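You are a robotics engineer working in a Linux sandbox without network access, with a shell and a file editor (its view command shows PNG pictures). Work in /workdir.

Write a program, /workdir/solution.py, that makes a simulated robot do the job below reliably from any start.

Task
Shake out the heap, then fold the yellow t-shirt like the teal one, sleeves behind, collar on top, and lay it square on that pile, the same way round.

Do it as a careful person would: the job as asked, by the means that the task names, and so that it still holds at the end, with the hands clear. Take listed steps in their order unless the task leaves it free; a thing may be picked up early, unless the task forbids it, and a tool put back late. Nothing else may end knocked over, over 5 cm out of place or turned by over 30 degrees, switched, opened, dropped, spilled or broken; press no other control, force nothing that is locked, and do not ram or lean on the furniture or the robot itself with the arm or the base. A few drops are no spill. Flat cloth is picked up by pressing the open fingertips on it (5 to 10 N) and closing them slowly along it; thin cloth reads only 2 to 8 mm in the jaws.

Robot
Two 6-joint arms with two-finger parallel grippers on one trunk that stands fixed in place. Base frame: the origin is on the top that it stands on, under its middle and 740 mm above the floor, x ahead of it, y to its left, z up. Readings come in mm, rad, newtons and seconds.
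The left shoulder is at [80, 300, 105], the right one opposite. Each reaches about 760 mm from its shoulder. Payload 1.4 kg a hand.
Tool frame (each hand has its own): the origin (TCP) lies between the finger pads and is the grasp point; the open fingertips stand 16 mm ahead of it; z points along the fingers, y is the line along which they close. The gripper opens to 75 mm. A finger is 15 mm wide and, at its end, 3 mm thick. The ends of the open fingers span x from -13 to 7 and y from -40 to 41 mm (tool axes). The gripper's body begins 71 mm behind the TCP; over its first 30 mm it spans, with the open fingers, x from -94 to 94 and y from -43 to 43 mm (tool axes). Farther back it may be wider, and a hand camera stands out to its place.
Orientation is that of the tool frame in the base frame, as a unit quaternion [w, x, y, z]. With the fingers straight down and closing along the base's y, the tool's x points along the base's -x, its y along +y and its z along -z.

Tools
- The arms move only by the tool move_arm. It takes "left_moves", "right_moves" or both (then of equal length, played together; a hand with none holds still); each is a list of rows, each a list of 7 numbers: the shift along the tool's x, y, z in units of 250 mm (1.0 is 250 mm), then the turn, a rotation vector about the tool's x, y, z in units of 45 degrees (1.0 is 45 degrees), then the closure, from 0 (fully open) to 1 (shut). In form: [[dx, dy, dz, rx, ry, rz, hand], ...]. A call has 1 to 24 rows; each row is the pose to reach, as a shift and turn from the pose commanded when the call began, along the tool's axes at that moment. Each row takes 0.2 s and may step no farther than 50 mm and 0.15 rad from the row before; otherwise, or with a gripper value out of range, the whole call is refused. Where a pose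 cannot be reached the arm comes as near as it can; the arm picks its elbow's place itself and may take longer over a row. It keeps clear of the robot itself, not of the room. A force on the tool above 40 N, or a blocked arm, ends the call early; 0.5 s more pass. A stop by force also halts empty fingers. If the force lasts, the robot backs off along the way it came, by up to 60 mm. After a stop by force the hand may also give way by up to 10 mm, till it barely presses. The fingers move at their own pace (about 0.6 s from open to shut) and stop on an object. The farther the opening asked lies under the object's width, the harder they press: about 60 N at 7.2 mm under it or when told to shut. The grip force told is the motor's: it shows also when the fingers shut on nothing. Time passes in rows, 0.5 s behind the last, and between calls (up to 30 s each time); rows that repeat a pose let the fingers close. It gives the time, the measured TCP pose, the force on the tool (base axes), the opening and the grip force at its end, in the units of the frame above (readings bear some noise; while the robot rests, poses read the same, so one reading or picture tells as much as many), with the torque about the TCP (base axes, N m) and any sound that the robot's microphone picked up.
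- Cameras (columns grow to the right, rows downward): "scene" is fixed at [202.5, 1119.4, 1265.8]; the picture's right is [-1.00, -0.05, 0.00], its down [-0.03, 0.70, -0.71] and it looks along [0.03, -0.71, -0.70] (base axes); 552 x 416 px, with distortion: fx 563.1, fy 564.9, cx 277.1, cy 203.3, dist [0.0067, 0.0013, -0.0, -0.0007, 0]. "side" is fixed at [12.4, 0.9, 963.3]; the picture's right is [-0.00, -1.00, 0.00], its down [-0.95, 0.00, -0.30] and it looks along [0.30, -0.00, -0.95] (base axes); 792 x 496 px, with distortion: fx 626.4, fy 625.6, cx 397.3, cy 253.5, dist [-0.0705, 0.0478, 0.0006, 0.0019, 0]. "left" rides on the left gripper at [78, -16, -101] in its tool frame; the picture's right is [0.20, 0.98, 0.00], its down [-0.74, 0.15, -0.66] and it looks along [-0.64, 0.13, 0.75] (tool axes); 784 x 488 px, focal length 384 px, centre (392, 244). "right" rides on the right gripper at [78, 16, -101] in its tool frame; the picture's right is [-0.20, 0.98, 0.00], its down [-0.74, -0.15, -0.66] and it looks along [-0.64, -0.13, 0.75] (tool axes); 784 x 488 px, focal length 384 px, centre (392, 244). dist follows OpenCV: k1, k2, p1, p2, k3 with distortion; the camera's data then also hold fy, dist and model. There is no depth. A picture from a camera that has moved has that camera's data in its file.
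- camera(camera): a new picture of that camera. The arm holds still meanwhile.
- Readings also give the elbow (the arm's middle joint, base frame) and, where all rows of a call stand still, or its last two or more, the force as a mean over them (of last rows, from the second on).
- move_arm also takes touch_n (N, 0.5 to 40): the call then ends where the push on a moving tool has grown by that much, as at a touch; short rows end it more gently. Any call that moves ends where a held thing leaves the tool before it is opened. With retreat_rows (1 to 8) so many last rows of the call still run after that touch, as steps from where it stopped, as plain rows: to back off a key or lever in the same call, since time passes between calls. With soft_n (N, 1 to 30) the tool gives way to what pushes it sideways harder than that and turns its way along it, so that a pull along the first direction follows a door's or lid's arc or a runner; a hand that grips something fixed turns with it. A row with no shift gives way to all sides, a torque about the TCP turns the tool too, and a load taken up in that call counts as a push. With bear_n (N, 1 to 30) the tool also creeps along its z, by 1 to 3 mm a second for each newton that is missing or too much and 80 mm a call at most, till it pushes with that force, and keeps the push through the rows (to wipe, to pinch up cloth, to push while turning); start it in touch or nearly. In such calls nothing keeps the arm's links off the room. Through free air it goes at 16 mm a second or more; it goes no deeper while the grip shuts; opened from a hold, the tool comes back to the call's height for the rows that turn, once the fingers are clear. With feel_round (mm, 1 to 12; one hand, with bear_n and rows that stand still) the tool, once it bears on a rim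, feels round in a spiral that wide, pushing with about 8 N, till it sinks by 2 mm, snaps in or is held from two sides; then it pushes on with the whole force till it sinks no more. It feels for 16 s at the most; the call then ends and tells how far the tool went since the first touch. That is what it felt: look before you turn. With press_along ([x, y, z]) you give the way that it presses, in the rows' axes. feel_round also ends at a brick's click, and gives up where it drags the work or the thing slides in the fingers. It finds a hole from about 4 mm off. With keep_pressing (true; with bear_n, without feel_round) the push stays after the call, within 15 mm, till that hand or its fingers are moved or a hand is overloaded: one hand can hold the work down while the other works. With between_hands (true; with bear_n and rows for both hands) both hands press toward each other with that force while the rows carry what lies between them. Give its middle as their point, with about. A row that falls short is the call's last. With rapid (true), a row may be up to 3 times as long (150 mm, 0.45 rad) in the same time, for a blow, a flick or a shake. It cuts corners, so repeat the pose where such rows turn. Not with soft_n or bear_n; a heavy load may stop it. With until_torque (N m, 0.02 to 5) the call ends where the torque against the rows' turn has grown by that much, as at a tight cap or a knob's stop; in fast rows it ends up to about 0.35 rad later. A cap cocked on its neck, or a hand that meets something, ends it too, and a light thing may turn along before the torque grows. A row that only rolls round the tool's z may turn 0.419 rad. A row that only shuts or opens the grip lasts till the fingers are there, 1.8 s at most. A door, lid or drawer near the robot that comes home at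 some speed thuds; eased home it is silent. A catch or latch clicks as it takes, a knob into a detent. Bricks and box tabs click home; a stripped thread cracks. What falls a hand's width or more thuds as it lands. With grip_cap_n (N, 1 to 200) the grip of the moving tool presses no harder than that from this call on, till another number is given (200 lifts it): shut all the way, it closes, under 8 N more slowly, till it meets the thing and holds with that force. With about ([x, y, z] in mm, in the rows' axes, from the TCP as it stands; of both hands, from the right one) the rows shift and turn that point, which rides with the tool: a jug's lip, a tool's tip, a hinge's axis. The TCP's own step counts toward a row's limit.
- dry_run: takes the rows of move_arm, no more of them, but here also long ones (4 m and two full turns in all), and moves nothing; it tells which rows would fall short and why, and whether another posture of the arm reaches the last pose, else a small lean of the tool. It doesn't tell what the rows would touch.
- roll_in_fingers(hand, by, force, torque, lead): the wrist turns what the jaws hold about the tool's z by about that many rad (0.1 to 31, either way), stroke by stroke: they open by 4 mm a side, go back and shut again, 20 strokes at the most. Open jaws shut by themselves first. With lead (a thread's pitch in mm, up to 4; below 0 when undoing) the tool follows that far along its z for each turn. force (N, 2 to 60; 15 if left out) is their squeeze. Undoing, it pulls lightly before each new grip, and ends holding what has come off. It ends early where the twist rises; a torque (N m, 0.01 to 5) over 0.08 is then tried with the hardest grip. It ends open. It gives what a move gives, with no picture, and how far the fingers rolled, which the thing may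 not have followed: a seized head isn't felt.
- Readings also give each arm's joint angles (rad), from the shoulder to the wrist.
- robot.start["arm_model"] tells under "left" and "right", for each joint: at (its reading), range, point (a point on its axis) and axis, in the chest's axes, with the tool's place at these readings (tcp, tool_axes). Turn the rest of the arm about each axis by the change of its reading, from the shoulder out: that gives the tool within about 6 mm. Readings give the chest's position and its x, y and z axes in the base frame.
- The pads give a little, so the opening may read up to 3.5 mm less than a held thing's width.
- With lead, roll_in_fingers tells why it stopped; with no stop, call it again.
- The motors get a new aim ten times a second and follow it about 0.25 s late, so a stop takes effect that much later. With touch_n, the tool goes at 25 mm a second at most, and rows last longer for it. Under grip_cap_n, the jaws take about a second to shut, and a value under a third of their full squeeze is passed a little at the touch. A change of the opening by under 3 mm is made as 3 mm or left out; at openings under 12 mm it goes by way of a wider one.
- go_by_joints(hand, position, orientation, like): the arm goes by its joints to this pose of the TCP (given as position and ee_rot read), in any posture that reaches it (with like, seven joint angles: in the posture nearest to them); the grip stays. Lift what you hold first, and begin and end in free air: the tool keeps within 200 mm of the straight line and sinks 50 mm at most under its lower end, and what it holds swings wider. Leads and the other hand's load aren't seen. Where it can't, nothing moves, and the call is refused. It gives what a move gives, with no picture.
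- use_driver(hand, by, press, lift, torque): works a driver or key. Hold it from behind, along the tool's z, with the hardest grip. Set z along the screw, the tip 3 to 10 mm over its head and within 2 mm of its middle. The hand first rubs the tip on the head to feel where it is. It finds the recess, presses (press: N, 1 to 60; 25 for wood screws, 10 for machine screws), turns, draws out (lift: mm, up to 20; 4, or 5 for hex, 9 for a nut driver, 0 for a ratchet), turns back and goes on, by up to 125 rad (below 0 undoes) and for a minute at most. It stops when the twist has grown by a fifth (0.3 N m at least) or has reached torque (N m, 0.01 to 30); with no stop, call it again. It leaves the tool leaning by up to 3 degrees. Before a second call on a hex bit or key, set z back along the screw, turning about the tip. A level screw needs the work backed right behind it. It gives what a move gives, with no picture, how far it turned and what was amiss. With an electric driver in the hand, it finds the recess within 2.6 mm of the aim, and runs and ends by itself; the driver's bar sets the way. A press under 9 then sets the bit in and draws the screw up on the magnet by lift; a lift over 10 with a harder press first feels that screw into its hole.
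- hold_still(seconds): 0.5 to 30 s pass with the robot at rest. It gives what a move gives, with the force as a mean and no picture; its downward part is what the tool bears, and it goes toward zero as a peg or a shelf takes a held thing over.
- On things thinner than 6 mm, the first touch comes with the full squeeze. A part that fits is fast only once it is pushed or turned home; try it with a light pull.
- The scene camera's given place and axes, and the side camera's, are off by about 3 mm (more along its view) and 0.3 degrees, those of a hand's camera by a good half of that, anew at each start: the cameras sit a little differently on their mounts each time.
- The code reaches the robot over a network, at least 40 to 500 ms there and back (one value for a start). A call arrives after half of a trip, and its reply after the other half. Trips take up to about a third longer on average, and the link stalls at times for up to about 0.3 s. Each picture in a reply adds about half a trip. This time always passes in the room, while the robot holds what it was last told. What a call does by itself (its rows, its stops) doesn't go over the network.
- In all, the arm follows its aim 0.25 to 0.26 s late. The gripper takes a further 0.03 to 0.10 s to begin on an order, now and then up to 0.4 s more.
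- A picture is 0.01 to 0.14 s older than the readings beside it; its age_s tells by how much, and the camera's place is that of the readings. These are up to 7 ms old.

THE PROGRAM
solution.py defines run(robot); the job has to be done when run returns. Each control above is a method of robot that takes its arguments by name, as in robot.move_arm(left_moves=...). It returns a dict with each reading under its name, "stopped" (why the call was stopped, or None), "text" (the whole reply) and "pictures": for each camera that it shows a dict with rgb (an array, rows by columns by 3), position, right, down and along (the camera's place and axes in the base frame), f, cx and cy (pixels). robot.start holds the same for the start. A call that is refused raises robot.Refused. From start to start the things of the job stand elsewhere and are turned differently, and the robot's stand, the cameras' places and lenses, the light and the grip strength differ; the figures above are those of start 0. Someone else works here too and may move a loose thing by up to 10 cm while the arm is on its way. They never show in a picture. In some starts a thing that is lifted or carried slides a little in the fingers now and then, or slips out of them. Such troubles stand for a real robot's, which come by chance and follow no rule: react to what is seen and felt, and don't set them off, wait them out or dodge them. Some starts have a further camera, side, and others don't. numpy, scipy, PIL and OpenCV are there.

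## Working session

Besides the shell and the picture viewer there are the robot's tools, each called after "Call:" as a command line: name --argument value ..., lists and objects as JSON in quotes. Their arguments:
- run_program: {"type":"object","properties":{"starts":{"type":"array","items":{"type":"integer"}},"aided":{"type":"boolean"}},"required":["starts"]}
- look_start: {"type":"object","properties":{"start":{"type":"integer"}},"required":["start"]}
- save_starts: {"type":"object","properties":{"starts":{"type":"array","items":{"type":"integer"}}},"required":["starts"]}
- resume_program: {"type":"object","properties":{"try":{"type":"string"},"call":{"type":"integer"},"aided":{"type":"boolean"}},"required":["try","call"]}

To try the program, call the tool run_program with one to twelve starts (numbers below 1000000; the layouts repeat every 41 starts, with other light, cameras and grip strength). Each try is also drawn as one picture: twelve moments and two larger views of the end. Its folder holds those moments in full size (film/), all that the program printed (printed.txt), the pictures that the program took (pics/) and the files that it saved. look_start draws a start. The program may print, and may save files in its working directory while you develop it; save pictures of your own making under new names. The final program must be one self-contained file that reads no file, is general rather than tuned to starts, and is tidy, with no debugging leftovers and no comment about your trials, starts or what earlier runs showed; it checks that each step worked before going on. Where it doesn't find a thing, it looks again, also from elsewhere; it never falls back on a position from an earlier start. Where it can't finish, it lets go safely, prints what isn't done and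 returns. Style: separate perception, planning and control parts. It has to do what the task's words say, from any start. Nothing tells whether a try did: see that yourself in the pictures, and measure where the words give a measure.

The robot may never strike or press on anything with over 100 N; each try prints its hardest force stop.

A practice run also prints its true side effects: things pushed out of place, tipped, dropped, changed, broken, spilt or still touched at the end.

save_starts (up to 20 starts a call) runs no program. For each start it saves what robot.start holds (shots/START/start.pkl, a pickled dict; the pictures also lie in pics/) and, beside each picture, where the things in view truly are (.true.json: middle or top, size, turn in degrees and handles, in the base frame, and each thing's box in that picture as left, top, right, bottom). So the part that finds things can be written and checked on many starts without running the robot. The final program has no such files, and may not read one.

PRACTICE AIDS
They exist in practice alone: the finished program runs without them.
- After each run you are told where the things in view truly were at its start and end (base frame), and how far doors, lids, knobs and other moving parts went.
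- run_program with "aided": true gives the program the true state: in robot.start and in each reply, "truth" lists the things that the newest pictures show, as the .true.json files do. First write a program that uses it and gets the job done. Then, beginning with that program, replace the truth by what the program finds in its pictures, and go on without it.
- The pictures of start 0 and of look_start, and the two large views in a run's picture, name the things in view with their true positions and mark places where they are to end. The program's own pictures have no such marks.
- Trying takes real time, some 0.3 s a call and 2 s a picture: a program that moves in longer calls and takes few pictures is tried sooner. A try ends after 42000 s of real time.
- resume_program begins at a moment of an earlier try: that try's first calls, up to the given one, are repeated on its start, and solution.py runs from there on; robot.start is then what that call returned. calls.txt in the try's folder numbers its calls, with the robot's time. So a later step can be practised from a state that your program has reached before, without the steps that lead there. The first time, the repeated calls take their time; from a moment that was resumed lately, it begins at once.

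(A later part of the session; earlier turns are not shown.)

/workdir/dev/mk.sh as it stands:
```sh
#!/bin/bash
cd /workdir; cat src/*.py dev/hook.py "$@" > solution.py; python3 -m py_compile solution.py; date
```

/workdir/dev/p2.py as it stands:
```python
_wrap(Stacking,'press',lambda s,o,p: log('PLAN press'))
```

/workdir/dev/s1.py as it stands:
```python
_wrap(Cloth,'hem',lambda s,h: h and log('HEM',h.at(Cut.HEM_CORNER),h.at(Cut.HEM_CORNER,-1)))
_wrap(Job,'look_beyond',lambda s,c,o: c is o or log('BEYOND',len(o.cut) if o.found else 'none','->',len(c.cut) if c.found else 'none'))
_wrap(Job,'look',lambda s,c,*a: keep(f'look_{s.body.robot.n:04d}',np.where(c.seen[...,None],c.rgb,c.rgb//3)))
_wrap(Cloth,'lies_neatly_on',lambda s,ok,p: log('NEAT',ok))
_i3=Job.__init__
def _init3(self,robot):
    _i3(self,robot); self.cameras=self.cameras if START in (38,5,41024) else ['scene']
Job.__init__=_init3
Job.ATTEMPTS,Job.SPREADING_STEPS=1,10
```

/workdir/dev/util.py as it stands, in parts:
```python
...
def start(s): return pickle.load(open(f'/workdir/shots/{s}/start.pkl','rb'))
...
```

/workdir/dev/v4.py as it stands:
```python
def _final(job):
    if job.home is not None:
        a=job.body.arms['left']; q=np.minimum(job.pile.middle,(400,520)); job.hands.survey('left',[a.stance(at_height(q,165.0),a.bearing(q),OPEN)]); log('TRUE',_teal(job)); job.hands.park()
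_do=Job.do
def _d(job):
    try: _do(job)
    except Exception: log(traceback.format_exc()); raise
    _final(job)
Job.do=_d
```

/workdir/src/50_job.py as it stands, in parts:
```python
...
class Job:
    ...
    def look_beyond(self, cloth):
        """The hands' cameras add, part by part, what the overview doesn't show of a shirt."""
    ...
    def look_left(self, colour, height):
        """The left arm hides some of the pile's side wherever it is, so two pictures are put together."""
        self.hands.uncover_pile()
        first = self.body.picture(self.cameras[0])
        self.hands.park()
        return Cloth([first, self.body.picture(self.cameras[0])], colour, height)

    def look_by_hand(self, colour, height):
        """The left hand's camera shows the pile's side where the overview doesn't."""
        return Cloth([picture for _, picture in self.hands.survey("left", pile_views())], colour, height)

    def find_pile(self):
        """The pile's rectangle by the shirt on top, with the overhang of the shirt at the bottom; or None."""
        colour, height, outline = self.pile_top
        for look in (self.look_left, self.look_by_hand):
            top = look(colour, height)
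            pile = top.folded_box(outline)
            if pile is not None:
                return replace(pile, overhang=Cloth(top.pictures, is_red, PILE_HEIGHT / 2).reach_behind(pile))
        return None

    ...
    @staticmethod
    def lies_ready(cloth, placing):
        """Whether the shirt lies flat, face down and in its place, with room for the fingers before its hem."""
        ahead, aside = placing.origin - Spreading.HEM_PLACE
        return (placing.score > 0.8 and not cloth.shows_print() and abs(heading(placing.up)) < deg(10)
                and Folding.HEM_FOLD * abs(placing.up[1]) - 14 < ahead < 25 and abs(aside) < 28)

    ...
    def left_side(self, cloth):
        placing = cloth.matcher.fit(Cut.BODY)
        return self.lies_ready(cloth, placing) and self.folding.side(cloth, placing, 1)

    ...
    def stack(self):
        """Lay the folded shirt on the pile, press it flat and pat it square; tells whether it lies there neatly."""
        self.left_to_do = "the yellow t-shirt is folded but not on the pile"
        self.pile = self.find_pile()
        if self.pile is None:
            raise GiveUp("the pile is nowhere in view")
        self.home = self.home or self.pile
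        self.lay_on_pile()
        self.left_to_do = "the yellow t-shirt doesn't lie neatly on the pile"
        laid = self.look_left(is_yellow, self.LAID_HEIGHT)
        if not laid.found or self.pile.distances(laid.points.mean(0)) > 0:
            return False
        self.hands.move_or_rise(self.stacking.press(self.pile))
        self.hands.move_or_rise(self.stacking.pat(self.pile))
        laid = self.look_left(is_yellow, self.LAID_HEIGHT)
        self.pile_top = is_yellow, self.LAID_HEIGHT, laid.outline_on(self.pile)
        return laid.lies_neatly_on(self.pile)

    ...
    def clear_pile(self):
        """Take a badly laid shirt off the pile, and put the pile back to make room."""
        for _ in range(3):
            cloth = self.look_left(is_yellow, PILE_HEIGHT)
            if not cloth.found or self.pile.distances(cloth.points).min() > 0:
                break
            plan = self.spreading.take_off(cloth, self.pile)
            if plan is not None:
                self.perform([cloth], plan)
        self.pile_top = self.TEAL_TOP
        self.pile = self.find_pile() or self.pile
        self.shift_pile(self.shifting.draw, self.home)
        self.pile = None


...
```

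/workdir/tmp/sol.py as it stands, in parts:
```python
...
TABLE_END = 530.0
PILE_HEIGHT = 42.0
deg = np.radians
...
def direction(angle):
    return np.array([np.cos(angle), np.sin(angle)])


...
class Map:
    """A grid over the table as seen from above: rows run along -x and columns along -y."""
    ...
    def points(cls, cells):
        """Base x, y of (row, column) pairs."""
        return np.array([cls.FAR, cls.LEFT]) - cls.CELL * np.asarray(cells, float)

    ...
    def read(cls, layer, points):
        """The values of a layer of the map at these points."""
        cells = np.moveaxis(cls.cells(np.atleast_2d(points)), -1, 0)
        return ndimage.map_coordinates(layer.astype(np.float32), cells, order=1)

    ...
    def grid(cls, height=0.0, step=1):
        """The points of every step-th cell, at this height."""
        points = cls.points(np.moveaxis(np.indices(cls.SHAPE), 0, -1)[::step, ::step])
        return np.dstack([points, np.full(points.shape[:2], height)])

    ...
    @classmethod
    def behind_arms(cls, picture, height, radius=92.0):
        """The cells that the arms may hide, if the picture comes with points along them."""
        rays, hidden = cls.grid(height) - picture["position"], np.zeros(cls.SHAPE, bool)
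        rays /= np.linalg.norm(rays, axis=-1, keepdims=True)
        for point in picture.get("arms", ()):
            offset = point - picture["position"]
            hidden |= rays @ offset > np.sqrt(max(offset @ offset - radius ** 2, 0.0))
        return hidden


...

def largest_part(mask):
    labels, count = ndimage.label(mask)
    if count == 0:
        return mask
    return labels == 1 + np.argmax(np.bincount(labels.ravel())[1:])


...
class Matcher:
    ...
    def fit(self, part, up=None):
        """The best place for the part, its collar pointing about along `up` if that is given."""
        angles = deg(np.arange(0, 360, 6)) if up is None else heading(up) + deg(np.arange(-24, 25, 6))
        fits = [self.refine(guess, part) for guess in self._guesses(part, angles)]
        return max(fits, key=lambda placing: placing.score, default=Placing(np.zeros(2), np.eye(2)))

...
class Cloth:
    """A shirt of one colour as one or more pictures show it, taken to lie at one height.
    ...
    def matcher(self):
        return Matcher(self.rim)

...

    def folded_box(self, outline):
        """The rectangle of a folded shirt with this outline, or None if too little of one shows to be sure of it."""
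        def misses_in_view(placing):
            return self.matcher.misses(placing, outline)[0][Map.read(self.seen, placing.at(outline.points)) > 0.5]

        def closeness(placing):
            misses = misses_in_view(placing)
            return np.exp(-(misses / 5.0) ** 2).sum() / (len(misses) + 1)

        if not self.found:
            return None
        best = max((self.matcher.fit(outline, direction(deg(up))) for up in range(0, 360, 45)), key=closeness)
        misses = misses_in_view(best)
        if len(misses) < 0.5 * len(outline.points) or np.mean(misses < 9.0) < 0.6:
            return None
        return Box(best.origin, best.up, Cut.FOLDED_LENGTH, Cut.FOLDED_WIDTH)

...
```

```bash
cd /workdir && for s in 82 887195 954050 1001 77777; do echo "== $s"; grep -vE "^#|^feel|^pinch|^follow|^fit FOLDED|^TRUE|^CAL|^fit TOP" runs/077_start$s/log.txt | cut -c1-170 | head -70 | tail -45; done
```

```text
== 82
BEYOND 189 -> 0
LOOK
fit BODY 0.19 [376.2, -235.7] 80
PLAN drag True {'right': ([280.0, -23.0], 12, 0)}
BEYOND 244 -> 5
LOOK
fit BODY 0.35 [484.5, -82.3] -137
PLAN ends True {'left': ([319.0, 110.0], 3, 0), 'right': ([435.0, -328.0], 31, 0)}
BEYOND 288 -> 6
LOOK
fit BODY 0.71 [517.9, -54.5] 177
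HEM [504.5, -211.7] [522.5, 107.8]
PLAN hem True {'left': ([512.0, 101.0], -48, 20), 'right': ([495.0, -204.0], 42, 10)}
BEYOND 235 -> 10
LOOK
fit BODY 0.87 [137.0, -11.2] 5
BEYOND 236 -> 10
LOOK
fit BODY 0.87 [137.2, -10.9] 5
PLAN corner True {'right': ([154.0, 150.0], 5, 4)}
PLAN sleeve True {'left': ([485.0, 217.0], -30, 13)}
BEYOND 218 -> 4
LOOK
fit BODY 0.78 [132.0, -22.7] 2
Traceback (most recent call last):
  File "solution.py", line 1976, in _d
    try: _do(job)
         ~~~^^^^^
  File "solution.py", line 1645, in do
    raise GiveUp("the attempts are used up")
<run_path>.GiveUp: the attempts are used up

== 887195
LOOK
fit BODY 0.22 [416.7, -51.3] -102
PLAN drag True {'right': ([378.0, -225.0], 2, 0)}
BEYOND 29 -> 0
LOOK
fit BODY 0.35 [452.6, -49.7] -142
PLAN ends True {'left': ([316.0, 120.0], 27, 0), 'right': ([359.0, -322.0], 13, 0)}
BEYOND 68 -> 0
LOOK
fit BODY 0.42 [102.9, -175.8] 38
PLAN ends True {'left': ([186.0, 177.0], 59, 0), 'right': ([506.0, -145.0], 49, 0)}
BEYOND 58 -> 4
LOOK
fit BODY 0.72 [497.8, -53.9] 179
HEM [489.7, -215.9] [501.7, 103.8]
PLAN hem True {'left': ([489.0, 95.0], -47, 10), 'right': ([480.0, -203.0], 43, 0)}
BEYOND 88 -> 0
LOOK
fit BODY 0.8 [138.5, -8.2] 0
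BEYOND 89 -> 0
LOOK
fit BODY 0.8 [138.5, -8.2] 0
Traceback (most recent call last):
  File "solution.py", line 1976, in _d
    try: _do(job)
         ~~~^^^^^
  File "solution.py", line 1645, in do
    raise GiveUp("the attempts are used up")
<run_path>.GiveUp: the attempts are used up

== 954050
LOOK
fit BODY 0.78 [131.4, -4.8] 5
PLAN ends True {'left': ([474.0, 214.0], -28, 0), 'right': ([159.0, -147.0], -41, 0)}
BEYOND 39 -> 0
LOOK
fit BODY 0.5 [92.6, -198.5] 49
PLAN ends True {'left': ([187.0, 169.0], -112, 0), 'right': ([477.0, -106.0], 71, 0)}
LOOK
fit BODY 0.72 [513.0, -23.8] 174
HEM [495.2, -182.8] [531.1, 135.2]
PLAN hem True {'left': ([519.0, 118.0], -51, 10), 'right': ([487.0, -164.0], 39, 0)}
LOOK
fit BODY 0.85 [139.3, -2.1] -1
LOOK
fit BODY 0.85 [139.3, -2.0] -1
PLAN corner True {'right': ([179.0, 150.0], -1, 5)}
PLAN sleeve True {'left': ([493.0, 190.0], -36, 13)}
LOOK
fit RIGHT 0.88 [129.6, 9.6] 0
PLAN corner True {'left': ([157.0, -147.0], 0, 7)}
PLAN sleeve True {'right': ([498.0, -181.0], 34, 13)}
LOOK
box mid [333.0, -6.0] up -0 L 413 W 167 over 2 [162, 167, 169, 163, 156]
PLAN half True {'left': ([139.0, 61.0], -102, 28), 'right': ([138.0, -76.0], 102, 28)}
LOOK
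box mid [452.0, -5.0] up 1 L 226 W 168 over 4 [174, 168, 168, 160, 157]
PLAN fetch True {'right': ([346.0, -8.0], 91, 12)}
LOOK
box mid [305.0, -48.0] up 0 L 225 W 161 over 5 [167, 161, 160, 159, 154]
PILE
pile None
pile mid [283.0, 426.0] up 162 L 229 W 189 over 0
STROKE draw from (283, 426, -18) to ('l', 408, 160, 0) goal (408, 160, 0)
PILE
pile mid [394.0, 152.0] up -176 L 229 W 189 over 0
LOOK
box mid [306.0, -48.0] up 1 L 225 W 161 over 5 [167, 161, 161, 161, 155]
LOOK
PLAN lay True {'left': ([204.0, 22.0], -101, 28), 'right': ([207.0, -123.0], 103, 28)}
LOOK
PLAN press
PLAN pat
LOOK
box mid [374.0, 140.0] up -171 L 262 W 204 over 5 [181, 193, 206, 210, 207]
NEAT False
== 1001
LOOK
fit BODY 0.85 [142.0, -7.6] 0
BEYOND 103 -> 6
LOOK
fit BODY 0.85 [142.0, -7.1] 0
PLAN corner True {'right': ([172.0, 150.0], 0, 7)}
PLAN sleeve True {'left': ([490.0, 193.0], -35, 8)}
BEYOND 74 -> 12
LOOK
fit RIGHT 0.85 [134.8, -0.1] 0
PLAN corner True {'left': ([164.0, -157.0], 0, 5)}
PLAN sleeve True {'right': ([497.0, -199.0], 35, 8)}
BEYOND 74 -> 11
LOOK
box mid [342.0, -4.0] up 0 L 426 W 176 over 3 [168, 175, 179, 172, 166]
PLAN half True {'left': ([140.0, 64.0], -102, 28), 'right': ([140.0, -78.0], 102, 28)}
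BEYOND 40 -> 0
LOOK
box mid [447.0, -6.0] up -1 L 217 W 184 over 5 [191, 185, 181, 168, 161]
PLAN fetch True {'right': ([345.0, -5.0], 89, 12)}
BEYOND 29 -> 0
LOOK
box mid [292.0, -43.0] up 2 L 219 W 172 over 4 [178, 174, 169, 165, 162]
PILE
pile None
pile mid [215.0, 541.0] up 160 L 229 W 189 over 0
STROKE draw from (215, 541, -20) to ('l', 408, 160, 0) goal (408, 160, 0)
PILE
pile None
pile None
BEYOND 22 -> 0
LOOK
box mid [292.0, -43.0] up 1 L 219 W 172 over 3 [178, 174, 170, 166, 162]
LOOK
PLAN lay True {'left': ([191.0, 34.0], -101, 28), 'right': ([199.0, -124.0], 103, 28)}
LOOK
PLAN press
PLAN pat
LOOK
box mid [449.0, 158.0] up 177 L 140 W 174 over 2 [172, 175, 0, 1, 0]
box mid [449.0, 158.0] up 177 L 140 W 174 over 2 [172, 175, 0, 1, 0]
STRAYS 56.59 pile (408, 160, 0) edges [-86.0, -5.0, 3.0, 10.0]
NEAT False
RES False
Traceback (most recent call last):
== 77777
BEYOND 52 -> 0
LOOK
box mid [329.0, -13.0] up 0 L 411 W 184 over 6 [165, 179, 187, 188, 176]
PLAN half True {'left': ([132.0, 58.0], -102, 28), 'right': ([134.0, -80.0], 102, 28)}
BEYOND 51 -> 0
LOOK
box mid [442.0, -14.0] up 0 L 221 W 186 over 3 [188, 190, 176, 172, 166]
PLAN fetch True {'right': ([338.0, -14.0], 90, 12)}
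LOOK
box mid [322.0, -49.0] up 0 L 227 W 181 over 2 [175, 181, 182, 176, 168]
PILE
pile None
pile mid [250.0, 494.0] up -175 L 229 W 189 over 0
STROKE draw from (250, 494, 5) to ('l', 408, 160, 0) goal (408, 160, 0)
PILE
pile None
pile mid [396.0, 164.0] up 173 L 229 W 189 over 0
LOOK
box mid [322.0, -49.0] up 0 L 228 W 180 over 2 [175, 181, 182, 177, 168]
BEYOND 49 -> 0
LOOK
PLAN lay True {'left': ([220.0, 28.0], -102, 28), 'right': ([219.0, -126.0], 102, 28)}
LOOK
PLAN press
PLAN pat
LOOK
box mid [349.0, 170.0] up 171 L 110 W 186 over 43 [0, 0, 0, 181, 164]
NEAT False
RES False
Traceback (most recent call last):
  File "solution.py", line 1976, in _d
    try: _do(job)
         ~~~^^^^^
  File "solution.py", line 1645, in do
    raise GiveUp("the attempts are used up")
<run_path>.GiveUp: the attempts are used up

STROKE push from (396, 164, -7) to ('r', 340, 271, 7) goal (250, 494, 5)
LOOK
fit None 0.16 [269.2, 273.1] -5
fit None 0.26 [358.7, 177.4] 84
fit None 0.24 [367.8, 241.1] 92
fit None 0.24 [367.8, 241.6] 92
fit None 0.69 [362.2, 273.7] -176
fit None 0.69 [362.2, 273.7] -176
```

```bash
cd /workdir && python3 - <<'E'
import re
def sub(f,a,b,n=1):
    s=open(f).read(); assert s.count(a)==n,(f,a,s.count(a)); open(f,'w').write(s.replace(a,b))
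sub('src/10_vision.py','''def largest_part(mask):
    labels, count = ndimage.label(mask)
    if count == 0:
        return mask
    return labels == 1 + np.argmax(np.bincount(labels.ravel())[1:])''','''def largest_on_table(mask):
    """The connected part of a layer of the map that covers most of the table; things beyond its end don't count."""
    labels = ndimage.label(mask)[0]
    sizes = np.bincount(labels[mask & (Map.grid()[..., 0] < TABLE_END)], minlength=1)
    return mask & (labels == np.argmax(sizes))''')
sub('src/10_vision.py','radius=92.0','radius=105.0')
sub('src/15_shirt.py','largest_part(','largest_on_table(')
sub('src/15_shirt.py','''    def folded_box(self, outline):
        """The rectangle of a folded shirt with this outline, or None if too little of one shows to be sure of it."""
''','''    def folded_box(self, outline, before=None):
        """The rectangle of a folded shirt with this outline, or None if too little of one shows to be sure of it.

        Where its rectangle from `before` is given, it can't have turned round since.
        """
''')
sub('src/15_shirt.py','''        best = max((self.matcher.fit(outline, direction(deg(up))) for up in range(0, 360, 45)), key=closeness)
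''','''        ups = [up for up in map(direction, deg(range(0, 360, 45))) if before is None or up @ before.up > 0.3]
        best = max((self.matcher.fit(outline, up) for up in ups), key=closeness)
''')
sub('src/50_job.py','''    def look_by_hand(self, colour, height):''','''    def look_closely(self, colour, height):
        return self.look_beyond(self.look_left(colour, height))

    def look_by_hand(self, colour, height):''')
sub('src/50_job.py','for look in (self.look_left, self.look_by_hand):','for look in (self.look_left, self.look_by_hand, self.look_closely):')
sub('src/50_job.py','top.folded_box(outline)','top.folded_box(outline, self.pile)')
sub('src/50_job.py','laid = self.look_left(is_yellow, self.LAID_HEIGHT)','laid = self.look_closely(is_yellow, self.LAID_HEIGHT)',2)
sub('src/50_job.py','cloth = self.look_left(is_yellow, PILE_HEIGHT)','cloth = self.look_closely(is_yellow, PILE_HEIGHT)')
sub('src/50_job.py','def lies_ready(cloth, placing):','def lies_ready(cloth, placing, least_score=0.8):')
sub('src/50_job.py','return (placing.score > 0.8 and not','return (placing.score > least_score and not')
sub('src/50_job.py','self.lies_ready(cloth, placing) and self.folding','self.lies_ready(cloth, placing, 0.76) and self.folding')
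E
cat src/*.py > tmp/sol.py; awk 'length>120' tmp/sol.py; python3 -m pyflakes tmp/sol.py 2>/dev/null; cat dev/fake.py | head -60; grep -n "stopped\|force" runs/077_start1001/log.txt runs/077_start77777/log.txt | cut -c1-260 | head
```

```text
"""a kinematic stand-in for the robot, to catch plain errors before a run"""
import sys,os,pickle,json,glob,copy,numpy as np
from scipy.spatial.transform import Rotation as Rot
class Fake:
    class Refused(Exception): pass
    def __init__(s,n,run=None,k=None):
        s.start=pickle.load(open(f'/workdir/shots/{n}/start.pkl','rb'))
        s.start['truth']=json.load(open(f'/workdir/shots/{n}/pics/000_side.true.json'))['things']
        s.st=copy.deepcopy(s.start); s.pics=dict(s.start['pictures'])
        if run:
            sys.path.insert(0,'/workdir/dev'); from view import shots,loadpic
            T=[x for x in shots(glob.glob(f'/workdir/runs/{run}')[0]) if x['n']==int(k)][0]; s.pics['side']=loadpic(T['f'])
            for t in s.start['truth']+s.st['truth']:
                if 'yellow' in t['name']: t.update(own_corners=T['own'],neck=T['neck'])
    def out(s):
        import solution as S
        for h in ('left','right'):
            q=s.st[h+'_ee_rot']; a=S.Arm(s.start['arm_model'][h],np.array(s.start['chest position']))
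            s.st[h+'_joint angles']=np.insert(a.nearest(S.Pose(np.array(s.st[h+'_position']),Rot.from_quat([*q[1:],q[0]]).as_matrix()))[0],2,0).tolist()
        return dict(s.st,text='',stopped=None)
    def camera(s,camera): return dict(s.out(),pictures={camera:s.pics[camera]})
    def dry_run(s,**kw): return dict(text='all rows are reached',stopped=None)
    def hold_still(s,seconds): s.st['time']+=seconds; return s.out()
    def go_by_joints(s,hand,position,orientation,like=None):
        s.st[hand+'_position']=list(position); s.st[hand+'_ee_rot']=list(orientation); s.st['time']+=2; return s.out()
    def move_arm(s,rapid=False,**kw):
        for h in ('left','right'):
            if h+'_moves' not in kw: continue
            m=np.array(kw[h+'_moves']); assert len(m)<=24
            q=s.st[h+'_ee_rot']; R=Rot.from_quat([*q[1:],q[0]]); k=3 if rapid else 1
            mm=np.r_[np.zeros((1,7)),m]
            assert np.linalg.norm(np.diff(mm[:,:3],axis=0),axis=1).max()*250<=50*k
            rr=Rot.from_rotvec(mm[:,3:6]*np.pi/4); assert (rr[:-1].inv()*rr[1:]).magnitude().max()<=0.15*k
            if np.linalg.norm(np.diff(mm[:,3:6],axis=0),axis=1).max()*np.pi/4>0.15*k: print('rotvec step',np.linalg.norm(np.diff(mm[:,3:6],axis=0),axis=1).max()*np.pi/4)
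            s.st[h+'_position']=(np.array(s.st[h+'_position'])+R.apply(m[-1,:3]*250)).tolist()
            q=(R*rr[-1]).as_quat(); s.st[h+'_ee_rot']=[q[3],*q[:3]]; s.st[h+'_finger_gap']=round(max(75*(1-m[-1,6]),4),1); s.st[h+'_finger_force']=50.*(m[-1,6]>.95)
        s.st['time']=round(s.st['time']+0.7+0.2*len(m),1)
        return s.out()
if __name__=='__main__':
    n=int(sys.argv[1]); d=f'/workdir/tmp/fake_start{n}'; os.makedirs(d,exist_ok=True); os.chdir(d)
    if os.path.exists('log.txt'): os.remove('log.txt')
    sys.path.insert(0,'/workdir'); import solution
    if os.environ.get('NOPRINT'): solution.Cloth.shows_print=lambda s: False
    if os.environ.get('STEPS'): solution.Job.SPREADING_STEPS=int(os.environ['STEPS'])
    solution.Calibration.true_arm=lambda c: c.model.corrected(np.radians([.5,-.5,1,5,-3,3]),np.array([2.,-3,1]))
    if os.environ.get('EXEC'): exec(os.environ['EXEC'],solution.__dict__)
    solution.run(Fake(n,*sys.argv[2:])); print(open('log.txt').read() if os.path.exists('log.txt') else '')
runs/077_start1001/log.txt:699:#431 t=886.9 real 1 move_arm n=2 | r [481, -418, 18] gap 75.0/0 F [2, 0, 1] stopped in row 2 (right hand): the force on the tool passed its limit at 40 N (the readings are from after the stop); the commanded pose is now the measu
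runs/077_start1001/log.txt:726:#445 t=911.5 real 1 move_arm n=2 | r [486, -416, 19] gap 75.0/0 F [2, 0, 0] stopped in row 2 (right hand): the force on the tool passed its limit at 40 N (the readings are from after the stop); the commanded pose is now the measu
runs/077_start77777/log.txt:478:#309 t=652.1 real 13 move_arm n=2 | l [251, 421, 26] gap 75.0/0 F [-1, -1, 0] stopped in row 2 (left hand): the force on the tool passed its limit at 41 N (the readings are from after the stop); the commanded pose is now the mea
```

```bash
cd /workdir && grep -E "^pile|STROKE|cam " runs/077_start1001/log.txt | cut -c1-110 | tail -42
```

```text
#332 t=None cam left open=0.28 top=79.0 own=[[184, 233, 44], [195, 351, 46], [228, 272, 70], [216, 290, 54]] n
#334 t=None cam left open=0.28 top=79.0 own=[[184, 233, 44], [195, 351, 46], [228, 272, 70], [216, 290, 54]] n
#337 t=None cam left open=0.28 top=79.0 own=[[184, 233, 44], [195, 351, 46], [228, 272, 70], [216, 290, 54]] n
pile mid [266.0, 276.0] up -179 L 229 W 189 over 0
STROKE push from (266, 276, 1) to ('l', 252, 417, -6) goal (215, 541, -20)
#351 t=None cam scene open=0.29 top=79.0 own=[[190, 397, 44], [226, 510, 46], [242, 426, 70], [234, 446, 53]] 
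#354 t=None cam scene open=0.29 top=79.0 own=[[190, 397, 44], [226, 510, 46], [242, 426, 70], [234, 446, 53]] 
pile None
#356 t=None cam left open=0.29 top=79.0 own=[[190, 397, 44], [226, 510, 46], [242, 426, 70], [234, 446, 53]] n
#358 t=None cam left open=0.29 top=79.0 own=[[190, 397, 44], [226, 510, 46], [242, 426, 70], [234, 446, 53]] n
#360 t=None cam left open=0.29 top=79.0 own=[[190, 397, 44], [226, 510, 46], [242, 426, 70], [234, 446, 53]] n
#363 t=None cam left open=0.29 top=79.0 own=[[190, 397, 44], [226, 510, 46], [242, 426, 70], [234, 446, 53]] n
pile mid [279.0, 419.0] up 171 L 229 W 189 over 0
STROKE push from (279, 419, -9) to ('l', 284, 529, -12) goal (215, 541, -20)
#376 t=None cam scene open=0.29 top=79.0 own=[[209, 521, 44], [251, 632, 46], [262, 547, 70], [256, 568, 53]] 
#379 t=None cam scene open=0.29 top=79.0 own=[[209, 521, 44], [251, 632, 46], [262, 547, 70], [256, 568, 53]] 
pile None
#381 t=None cam left open=0.29 top=79.0 own=[[209, 521, 44], [251, 632, 46], [262, 547, 70], [256, 568, 53]] n
#383 t=None cam left open=0.29 top=79.0 own=[[209, 521, 44], [251, 632, 46], [262, 547, 70], [256, 568, 53]] n
#385 t=None cam left open=0.29 top=79.0 own=[[209, 521, 44], [251, 632, 46], [262, 547, 70], [256, 568, 53]] n
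#388 t=None cam left open=0.29 top=79.0 own=[[209, 521, 44], [251, 632, 46], [262, 547, 70], [256, 568, 53]] n
pile mid [301.0, 535.0] up 168 L 229 W 189 over 0
STROKE push from (301, 535, -12) to ('l', 218, 552, -12) goal (215, 541, -20)
#401 t=None cam scene open=0.29 top=79.0 own=[[138, 530, 44], [172, 643, 46], [190, 559, 70], [181, 579, 53]] 
#404 t=None cam scene open=0.29 top=79.0 own=[[138, 530, 44], [172, 643, 46], [190, 559, 70], [181, 579, 53]] 
pile mid [573.0, -369.0] up 92 L 229 W 189 over 0
STROKE push from (573, -369, -88) to ('r', 734, -195, -54) goal (215, 541, -20)
#422 t=None cam scene open=0.29 top=79.0 own=[[138, 530, 44], [172, 643, 46], [190, 559, 70], [181, 579, 53]] 
#425 t=None cam scene open=0.29 top=79.0 own=[[138, 530, 44], [172, 643, 46], [190, 559, 70], [181, 579, 53]] 
pile mid [572.0, -369.0] up 92 L 229 W 189 over 0
STROKE push from (572, -369, -88) to ('r', 734, -194, -53) goal (215, 541, -20)
#435 t=None cam scene open=0.29 top=79.0 own=[[138, 530, 44], [172, 643, 46], [190, 559, 70], [181, 579, 53]] 
#439 t=None cam scene open=0.29 top=79.0 own=[[138, 530, 44], [172, 643, 46], [190, 559, 70], [181, 579, 53]] 
pile mid [572.0, -369.0] up 92 L 229 W 189 over 0
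STROKE push from (572, -369, -88) to ('r', 734, -195, -54) goal (215, 541, -20)
#449 t=None cam scene open=0.29 top=79.0 own=[[138, 530, 44], [172, 643, 46], [190, 559, 70], [181, 579, 53]] 
#453 t=None cam scene open=0.29 top=79.0 own=[[138, 530, 44], [172, 643, 46], [190, 559, 70], [181, 579, 53]] 
pile mid [573.0, -369.0] up 91 L 229 W 189 over 0
STROKE push from (573, -369, -89) to ('r', 736, -197, -54) goal (215, 541, -20)
#456 t=None cam scene open=0.29 top=79.0 own=[[138, 530, 44], [172, 643, 46], [190, 559, 70], [181, 579, 53]] 
#459 t=None cam scene open=0.29 top=79.0 own=[[138, 530, 44], [172, 643, 46], [190, 559, 70], [181, 579, 53]] 
pile mid [594.0, -461.0] up 1 L 229 W 189 over 0
```

```bash
cd /workdir && python3 - <<'E'
def sub(f,a,b,n=1):
    s=open(f).read(); assert s.count(a)==n,(f,a,s.count(a)); open(f,'w').write(s.replace(a,b))
sub('src/10_vision.py','''    """The connected part of a layer of the map that covers most of the table; things beyond its end don't count."""
    labels = ndimage.label(mask)[0]
    sizes = np.bincount(labels[mask & (Map.grid()[..., 0] < TABLE_END)], minlength=1)
    return mask & (labels == np.argmax(sizes))''','''    """The largest connected part of a layer of the map, of those whose middle doesn't lie beyond the table's end."""
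    labels = ndimage.label(mask)[0]
    sizes, beyond = (np.bincount(labels[mask], weights, 1) for weights in (None, Map.grid()[mask, 0] - TABLE_END))
    return mask & (labels == np.argmax(sizes * (beyond < 0)))''')
E
cat src/*.py > tmp/sol.py; cat old/src_075/*.py > tmp/sol75.py; awk 'length>120' tmp/sol.py
cat > tmp/cmp78.py <<'E'
import sys,glob,pickle,numpy as np
sys.path[:0]=['/workdir/tmp','/workdir/dev']
import sol,sol75
bad=0;n=0
for f in sorted(glob.glob('/workdir/shots/*/start.pkl'))[:80]:
    s=pickle.load(open(f,'rb'))
    for cam in ('side','scene'):
        p=s['pictures'][cam]
        for col,h in (('is_yellow',4),('is_teal',36),('is_red',21)):
            a=sol.Cloth([p],getattr(sol,col),h); b=sol75.Cloth([p],getattr(sol75,col),h); n+=1
            if (a.mask!=b.mask).any() and (a.found or b.found):
                bad+=1; print(f.split('/')[-2],cam,col,'new',int(a.area),a.points.mean(0).round() if a.area else '', 'old',int(b.area),b.points.mean(0).round())
print(n,bad)
print(sol.largest_on_table(np.zeros(sol.Map.SHAPE,bool)).sum())
E
python3 tmp/cmp78.py | tail -40
```

```text
10 scene is_teal new 7128 [373. 406.] old 10791 [ 553. -320.]
20 scene is_teal new 1550 [317. 414.] old 4578 [ 562. -344.]
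31 scene is_teal new 6149 [408. 400.] old 11232 [ 546. -287.]
726743 scene is_teal new 4990 [ 524. -414.] old 7731 [ 552. -325.]
480 4
0
```

```bash
cd /workdir && sed -i 's/Job.ATTEMPTS,Job.SPREADING_STEPS=1,10/Job.ATTEMPTS,Job.SPREADING_STEPS=2,12/' dev/s1.py && dev/mk.sh dev/v4.py dev/p2.py dev/s1.py && STEPS=1 python3 dev/fake.py 26 | tail -8 | cut -c1-200 && mkdir -p old/src_078 && cp src/*.py old/src_078/
```

```text
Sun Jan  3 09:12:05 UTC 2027
    raise GiveUp("the shirt doesn't come to lie flat")
solution.GiveUp: the shirt doesn't come to lie flat

#44 t=83.6 real 0 move_arm n=3 | l [160, 556, 250] gap 45.0/0 F [0, 0, -1] | r [310, 175, 100] gap 45.0/0 F [0, 1, 0]  
#45 t=84.9 real 0 move_arm n=3 | l [160, 556, 319] gap 45.0/0 F [0, 0, -1] | r [309, 175, 173] gap 45.0/0 F [0, 1, 0]  
#46 t=90.4 real 0 move_arm n=24 | l [160, 556, 251] gap 45.0/0 F [0, 0, -1] | r [213, -546, 240] gap 45.0/0 F [0, 1, 0]  
#47 t=91.5 real 0 move_arm n=2 | l [160, 556, 246] gap 45.0/0 F [0, 0, -1] | r [160, -550, 246] gap 45.0/0 F [0, 1, 0]  
```

Call:
run_program --starts '[1001,77777,954050,654321,82,887195,10,31,20,38,5,41024]' --aided true

```text
start 1001: the program ran to its end; ended at 2414 s after 1132 calls; force stops 0; side effects: child pile tipped; child pile tipped; child pile on the floor; child pile on the floor; child pile was pushed out of place; child pile was pushed out of place; picture: runs/078_start1001/film.png
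truly, at the start (base frame, mm): yellow t-shirt middle [333.0, -121.0, 32.0], its own corners (two of the hem, then the upper outer ends) [[254.0, -125.0, 1.0], [326.0, -116.0, 1.0], [382.0, -219.0, 1.0], [278.0, -44.0, 1.0]], the middle of its top edge [417.0, -143.0, 5.0], 20% lying open; folded red t-shirt middle [214.0, 533.0, 10.0], turned 67.0 degrees; folded teal t-shirt middle [213.0, 540.0, 31.0], turned 70.0 degrees
truly, at the end (base frame, mm): yellow t-shirt middle [458.0, -194.0, 12.0], its own corners (two of the hem, then the upper outer ends) [[430.0, -282.0, 2.0], [338.0, -201.0, 4.0], [423.0, -212.0, 14.0], [419.0, -227.0, 14.0]], the middle of its top edge [373.0, -273.0, 2.0], 28% lying open; linen press cord middle [-246.0, 508.0, 134.0]
Not done: the yellow t-shirt doesn't lie neatly on the pile (the attempts are used up).

start 77777: the program ran to its end; ended at 1715 s after 796 calls; force stops 0; side effects: none; picture: runs/078_start77777/film.png
truly, at the start (base frame, mm): yellow t-shirt middle [327.0, -139.0, 32.0], its own corners (two of the hem, then the upper outer ends) [[406.0, -135.0, 1.0], [334.0, -144.0, 1.0], [278.0, -41.0, 1.0], [382.0, -216.0, 1.0]], the middle of its top edge [243.0, -117.0, 5.0], 21% lying open; folded teal t-shirt middle [245.0, 495.0, 31.0], turned 94.0 degrees; folded red t-shirt middle [244.0, 490.0, 10.0], turned 91.0 degrees
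truly, at the end (base frame, mm): yellow t-shirt middle [268.0, 510.0, 53.0], its own corners (two of the hem, then the upper outer ends) [[190.0, 417.0, 46.0], [185.0, 589.0, 36.0], [221.0, 491.0, 68.0], [240.0, 507.0, 46.0]], the middle of its top edge [155.0, 514.0, 44.0], 29% lying open; folded teal t-shirt middle [257.0, 499.0, 31.0], turned 99.0 degrees; folded red t-shirt middle [253.0, 490.0, 10.0], turned 98.0 degrees
Not done: the yellow t-shirt doesn't lie neatly on the pile (the attempts are used up).

start 954050: the program ran to its end; ended at 538 s after 217 calls; force stops 0; side effects: none; picture: runs/078_start954050/film.png
truly, at the start (base frame, mm): yellow t-shirt middle [327.0, -239.0, 32.0], its own corners (two of the hem, then the upper outer ends) [[406.0, -235.0, 1.0], [334.0, -244.0, 1.0], [278.0, -141.0, 1.0], [382.0, -316.0, 1.0]], the middle of its top edge [243.0, -217.0, 5.0], 21% lying open; folded teal t-shirt middle [287.0, 423.0, 31.0], turned 71.0 degrees; folded red t-shirt middle [289.0, 417.0, 10.0], turned 69.0 degrees
truly, at the end (base frame, mm): yellow t-shirt middle [308.0, -34.0, 6.0], its own corners (two of the hem, then the upper outer ends) [[523.0, -183.0, 11.0], [511.0, 134.0, 12.0], [197.0, 193.0, 18.0], [195.0, -276.0, 18.0]], the middle of its top edge [272.0, -38.0, 6.0], 77% lying open; folded teal t-shirt middle [287.0, 423.0, 31.0], turned 71.0 degrees; folded red t-shirt middle [289.0, 417.0, 10.0], turned 69.0 degrees
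Not done: the yellow t-shirt is not shaken out (the shirt doesn't come to lie flat).

start 654321: the program ran to its end; ended at 2596 s after 1177 calls; force stops 0; side effects: none; picture: runs/078_start654321/film.png
truly, at the start (base frame, mm): yellow t-shirt middle [327.0, -139.0, 32.0], its own corners (two of the hem, then the upper outer ends) [[406.0, -135.0, 1.0], [334.0, -144.0, 1.0], [278.0, -41.0, 1.0], [382.0, -216.0, 1.0]], the middle of its top edge [243.0, -117.0, 5.0], 21% lying open; folded teal t-shirt middle [244.0, 514.0, 31.0], turned 95.0 degrees; folded red t-shirt middle [243.0, 508.0, 10.0], turned 92.0 degrees
truly, at the end (base frame, mm): yellow t-shirt middle [256.0, 529.0, 54.0], its own corners (two of the hem, then the upper outer ends) [[187.0, 447.0, 46.0], [170.0, 568.0, 47.0], [223.0, 557.0, 50.0], [183.0, 520.0, 56.0]], the middle of its top edge [132.0, 542.0, 43.0], 28% lying open; folded teal t-shirt middle [255.0, 519.0, 31.0], turned 99.0 degrees; folded red t-shirt middle [251.0, 512.0, 10.0], turned 100.0 degrees
Not done: the yellow t-shirt doesn't lie neatly on the pile (the attempts are used up).

start 82: the program ran to its end; ended at 2222 s after 1062 calls; force stops 0; side effects: none; picture: runs/078_start82/film.png
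truly, at the start (base frame, mm): yellow t-shirt middle [327.0, -139.0, 32.0], its own corners (two of the hem, then the upper outer ends) [[406.0, -135.0, 1.0], [334.0, -144.0, 1.0], [278.0, -41.0, 1.0], [382.0, -216.0, 1.0]], the middle of its top edge [243.0, -117.0, 5.0], 21% lying open; folded teal t-shirt middle [245.0, 495.0, 31.0], turned 94.0 degrees; folded red t-shirt middle [244.0, 490.0, 10.0], turned 91.0 degrees
truly, at the end (base frame, mm): yellow t-shirt middle [267.0, 525.0, 53.0], its own corners (two of the hem, then the upper outer ends) [[185.0, 453.0, 46.0], [163.0, 573.0, 46.0], [196.0, 532.0, 58.0], [241.0, 511.0, 65.0]], the middle of its top edge [154.0, 496.0, 43.0], 29% lying open; folded teal t-shirt middle [252.0, 499.0, 31.0], turned 102.0 degrees; folded red t-shirt middle [250.0, 489.0, 10.0], turned 98.0 degrees; linen press plug middle [-172.0, 600.0, 220.0], turned -90.0 degrees; iron cord middle [-226.0, 650.0, 176.0]
Not done: the yellow t-shirt doesn't lie neatly on the pile (the attempts are used up).

start 887195: the program ran to its end; ended at 574 s after 214 calls; force stops 0; side effects: none; picture: runs/078_start887195/film.png
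truly, at the start (base frame, mm): yellow t-shirt middle [333.0, -121.0, 32.0], its own corners (two of the hem, then the upper outer ends) [[254.0, -125.0, 1.0], [326.0, -116.0, 1.0], [382.0, -219.0, 1.0], [278.0, -44.0, 1.0]], the middle of its top edge [417.0, -143.0, 5.0], 20% lying open; folded red t-shirt middle [204.0, 522.0, 10.0], turned 101.0 degrees; folded teal t-shirt middle [203.0, 531.0, 31.0], turned 104.0 degrees
truly, at the end (base frame, mm): yellow t-shirt middle [372.0, -1.0, 2.0], its own corners (two of the hem, then the upper outer ends) [[147.0, 155.0, 8.0], [150.0, -154.0, 10.0], [503.0, -178.0, 20.0], [486.0, 235.0, 8.0]], the middle of its top edge [551.0, -5.0, -40.0], 95% lying open; folded teal t-shirt middle [203.0, 531.0, 31.0], turned 104.0 degrees; folded red t-shirt middle [204.0, 522.0, 10.0], turned 101.0 degrees; linen press plug middle [-172.0, 600.0, 220.0], turned -90.0 degrees; iron cord middle [-226.0, 650.0, 176.0]; linen press cord middle [-246.0, 508.0, 134.0]
Not done: the yellow t-shirt is not shaken out (the shirt doesn't come to lie flat).

start 10: the program ran to its end; ended at 926 s after 389 calls; force stops 0; side effects: none; picture: runs/078_start10/film.png
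truly, at the start (base frame, mm): yellow t-shirt middle [333.0, -221.0, 32.0], its own corners (two of the hem, then the upper outer ends) [[254.0, -225.0, 1.0], [326.0, -216.0, 1.0], [382.0, -319.0, 1.0], [278.0, -144.0, 1.0]], the middle of its top edge [417.0, -243.0, 5.0], 20% lying open; folded teal t-shirt middle [326.0, 460.0, 31.0], turned 117.0 degrees; folded red t-shirt middle [329.0, 461.0, 10.0], turned 114.0 degrees
truly, at the end (base frame, mm): yellow t-shirt middle [308.0, -151.0, 17.0], its own corners (two of the hem, then the upper outer ends) [[408.0, -154.0, 3.0], [290.0, -233.0, 26.0], [296.0, 112.0, 7.0], [224.0, -264.0, 5.0]], the middle of its top edge [299.0, -109.0, 2.0], 38% lying open; folded teal t-shirt middle [326.0, 460.0, 31.0], turned 117.0 degrees; folded red t-shirt middle [329.0, 461.0, 10.0], turned 114.0 degrees
Not done: the yellow t-shirt is not shaken out (the shirt doesn't come to lie flat).

start 31: the program ran to its end; ended at 876 s after 405 calls; force stops 0; side effects: none; picture: runs/078_start31/film.png
truly, at the start (base frame, mm): yellow t-shirt middle [333.0, -221.0, 32.0], its own corners (two of the hem, then the upper outer ends) [[254.0, -225.0, 1.0], [326.0, -216.0, 1.0], [382.0, -319.0, 1.0], [278.0, -144.0, 1.0]], the middle of its top edge [417.0, -243.0, 5.0], 20% lying open; folded teal t-shirt middle [351.0, 460.0, 31.0], turned 89.0 degrees; folded red t-shirt middle [353.0, 459.0, 10.0], turned 86.0 degrees
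truly, at the end (base frame, mm): yellow t-shirt middle [339.0, -73.0, 17.0], its own corners (two of the hem, then the upper outer ends) [[352.0, 123.0, 25.0], [271.0, 30.0, 18.0], [320.0, -258.0, 10.0], [300.0, -97.0, 1.0]], the middle of its top edge [347.0, -183.0, 9.0], 35% lying open; folded teal t-shirt middle [351.0, 460.0, 31.0], turned 89.0 degrees; folded red t-shirt middle [353.0, 459.0, 10.0], turned 86.0 degrees
Not done: the yellow t-shirt is not shaken out (the shirt doesn't come to lie flat).

start 20: the program ran to its end; ended at 2265 s after 1033 calls; force stops 0; side effects: none; picture: runs/078_start20/film.png
truly, at the start (base frame, mm): yellow t-shirt middle [333.0, -121.0, 32.0], its own corners (two of the hem, then the upper outer ends) [[254.0, -125.0, 1.0], [326.0, -116.0, 1.0], [382.0, -219.0, 1.0], [278.0, -44.0, 1.0]], the middle of its top edge [417.0, -143.0, 5.0], 20% lying open; folded red t-shirt middle [247.0, 498.0, 10.0], turned 67.0 degrees; folded teal t-shirt middle [245.0, 505.0, 31.0], turned 70.0 degrees
truly, at the end (base frame, mm): yellow t-shirt middle [262.0, 515.0, 54.0], its own corners (two of the hem, then the upper outer ends) [[163.0, 477.0, 45.0], [184.0, 602.0, 46.0], [228.0, 532.0, 58.0], [228.0, 541.0, 48.0]], the middle of its top edge [148.0, 545.0, 43.0], 29% lying open; folded teal t-shirt middle [257.0, 510.0, 31.0], turned 78.0 degrees; folded red t-shirt middle [252.0, 509.0, 10.0], turned 75.0 degrees
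The yellow t-shirt lies folded on the pile.

start 38: the program ran to its end; ended at 681 s after 287 calls; force stops 0; side effects: none; picture: runs/078_start38/film.png
truly, at the start (base frame, mm): yellow t-shirt middle [333.0, -221.0, 32.0], its own corners (two of the hem, then the upper outer ends) [[254.0, -225.0, 1.0], [326.0, -216.0, 1.0], [382.0, -319.0, 1.0], [278.0, -144.0, 1.0]], the middle of its top edge [417.0, -243.0, 5.0], 20% lying open; folded teal t-shirt middle [344.0, 441.0, 31.0], turned 109.0 degrees; folded red t-shirt middle [346.0, 435.0, 10.0], turned 106.0 degrees
truly, at the end (base frame, mm): yellow t-shirt middle [378.0, 450.0, 54.0], its own corners (two of the hem, then the upper outer ends) [[324.0, 337.0, 43.0], [284.0, 483.0, 49.0], [382.0, 447.0, 55.0], [338.0, 460.0, 49.0]], the middle of its top edge [266.0, 404.0, 43.0], 29% lying open; folded teal t-shirt middle [363.0, 436.0, 31.0], turned 115.0 degrees; folded red t-shirt middle [364.0, 433.0, 10.0], turned 112.0 degrees; linen press plug middle [-172.0, 500.0, 220.0], turned -90.0 degrees; iron cord middle [-226.0, 550.0, 176.0]
The yellow t-shirt lies folded on the pile.

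start 5: the program ran to its end; ended at 666 s after 320 calls; force stops 0; side effects: none; picture: runs/078_start5/film.png
truly, at the start (base frame, mm): yellow t-shirt middle [333.0, -121.0, 32.0], its own corners (two of the hem, then the upper outer ends) [[254.0, -125.0, 1.0], [326.0, -116.0, 1.0], [382.0, -219.0, 1.0], [278.0, -44.0, 1.0]], the middle of its top edge [417.0, -143.0, 5.0], 20% lying open; folded red t-shirt middle [217.0, 500.0, 10.0], turned 90.0 degrees; folded teal t-shirt middle [216.0, 504.0, 31.0], turned 93.0 degrees
truly, at the end (base frame, mm): yellow t-shirt middle [241.0, 510.0, 53.0], its own corners (two of the hem, then the upper outer ends) [[152.0, 435.0, 46.0], [144.0, 569.0, 45.0], [225.0, 472.0, 64.0], [218.0, 515.0, 54.0]], the middle of its top edge [122.0, 504.0, 43.0], 29% lying open; folded teal t-shirt middle [224.0, 504.0, 31.0], turned 97.0 degrees; folded red t-shirt middle [220.0, 494.0, 10.0], turned 97.0 degrees
The yellow t-shirt lies folded on the pile.

start 41024: the program ran to its end; ended at 766 s after 317 calls; force stops 0; side effects: none; picture: runs/078_start41024/film.png
truly, at the start (base frame, mm): yellow t-shirt middle [333.0, -221.0, 32.0], its own corners (two of the hem, then the upper outer ends) [[254.0, -225.0, 1.0], [326.0, -216.0, 1.0], [382.0, -319.0, 1.0], [278.0, -144.0, 1.0]], the middle of its top edge [417.0, -243.0, 5.0], 20% lying open; folded teal t-shirt middle [284.0, 406.0, 31.0], turned 65.0 degrees; folded red t-shirt middle [286.0, 397.0, 10.0], turned 62.0 degrees
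truly, at the end (base frame, mm): yellow t-shirt middle [305.0, 402.0, 55.0], its own corners (two of the hem, then the upper outer ends) [[181.0, 370.0, 46.0], [261.0, 499.0, 46.0], [303.0, 497.0, 45.0], [282.0, 399.0, 50.0]], the middle of its top edge [195.0, 445.0, 43.0], 28% lying open; folded teal t-shirt middle [286.0, 405.0, 31.0], turned 71.0 degrees; folded red t-shirt middle [287.0, 399.0, 10.0], turned 68.0 degrees
The yellow t-shirt lies folded on the pile.
```

```bash
cd /workdir && cat old/src_075/*.py > solution.py; grep -E "^pile|STROKE|^TRUE|PLAN|NEAT|RES|BACK|BEYOND" runs/078_start1001/log.txt | cut -c1-120 | awk '/PLAN lay/{c++} c>=2' | head -150
```

```text
PLAN lay True {'left': ([199.0, 31.0], -102, 28), 'right': ([203.0, -125.0], 102, 28)}
TRUE []
BEYOND 248 -> 0
PLAN press
PLAN pat
TRUE []
BEYOND 253 -> 12
NEAT False
RES False
STROKE push from (408, 160, 0) to ('r', 473, 267, -7) goal (556, -419, -172)
TRUE []
pile None
pile mid [447.0, 247.0] up 170 L 229 W 189 over 0
STROKE push from (447, 247, -10) to ('l', 308, -241, -38) goal (556, -419, -172)
TRUE []
pile None
pile None
TRUE []
pile None
STROKE push from (308, -241, -38) to ('r', 554, -82, -21) goal (556, -419, -172)
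TRUE []
pile None
pile None
TRUE []
pile None
STROKE push from (554, -82, -21) to ('r', 674, 37, -14) goal (556, -419, -172)
TRUE []
pile mid [440.0, -157.0] up -140 L 229 W 189 over 0
STROKE push from (440, -157, 40) to None goal (556, -419, -172)
TRUE []
pile mid [439.0, -157.0] up -140 L 229 W 189 over 0
BACK False mid [440.0, -157.0] up -140 L 229 W 189 over 0 mid [556.0, -419.0] up 8 L 229 W 189 over 0
```

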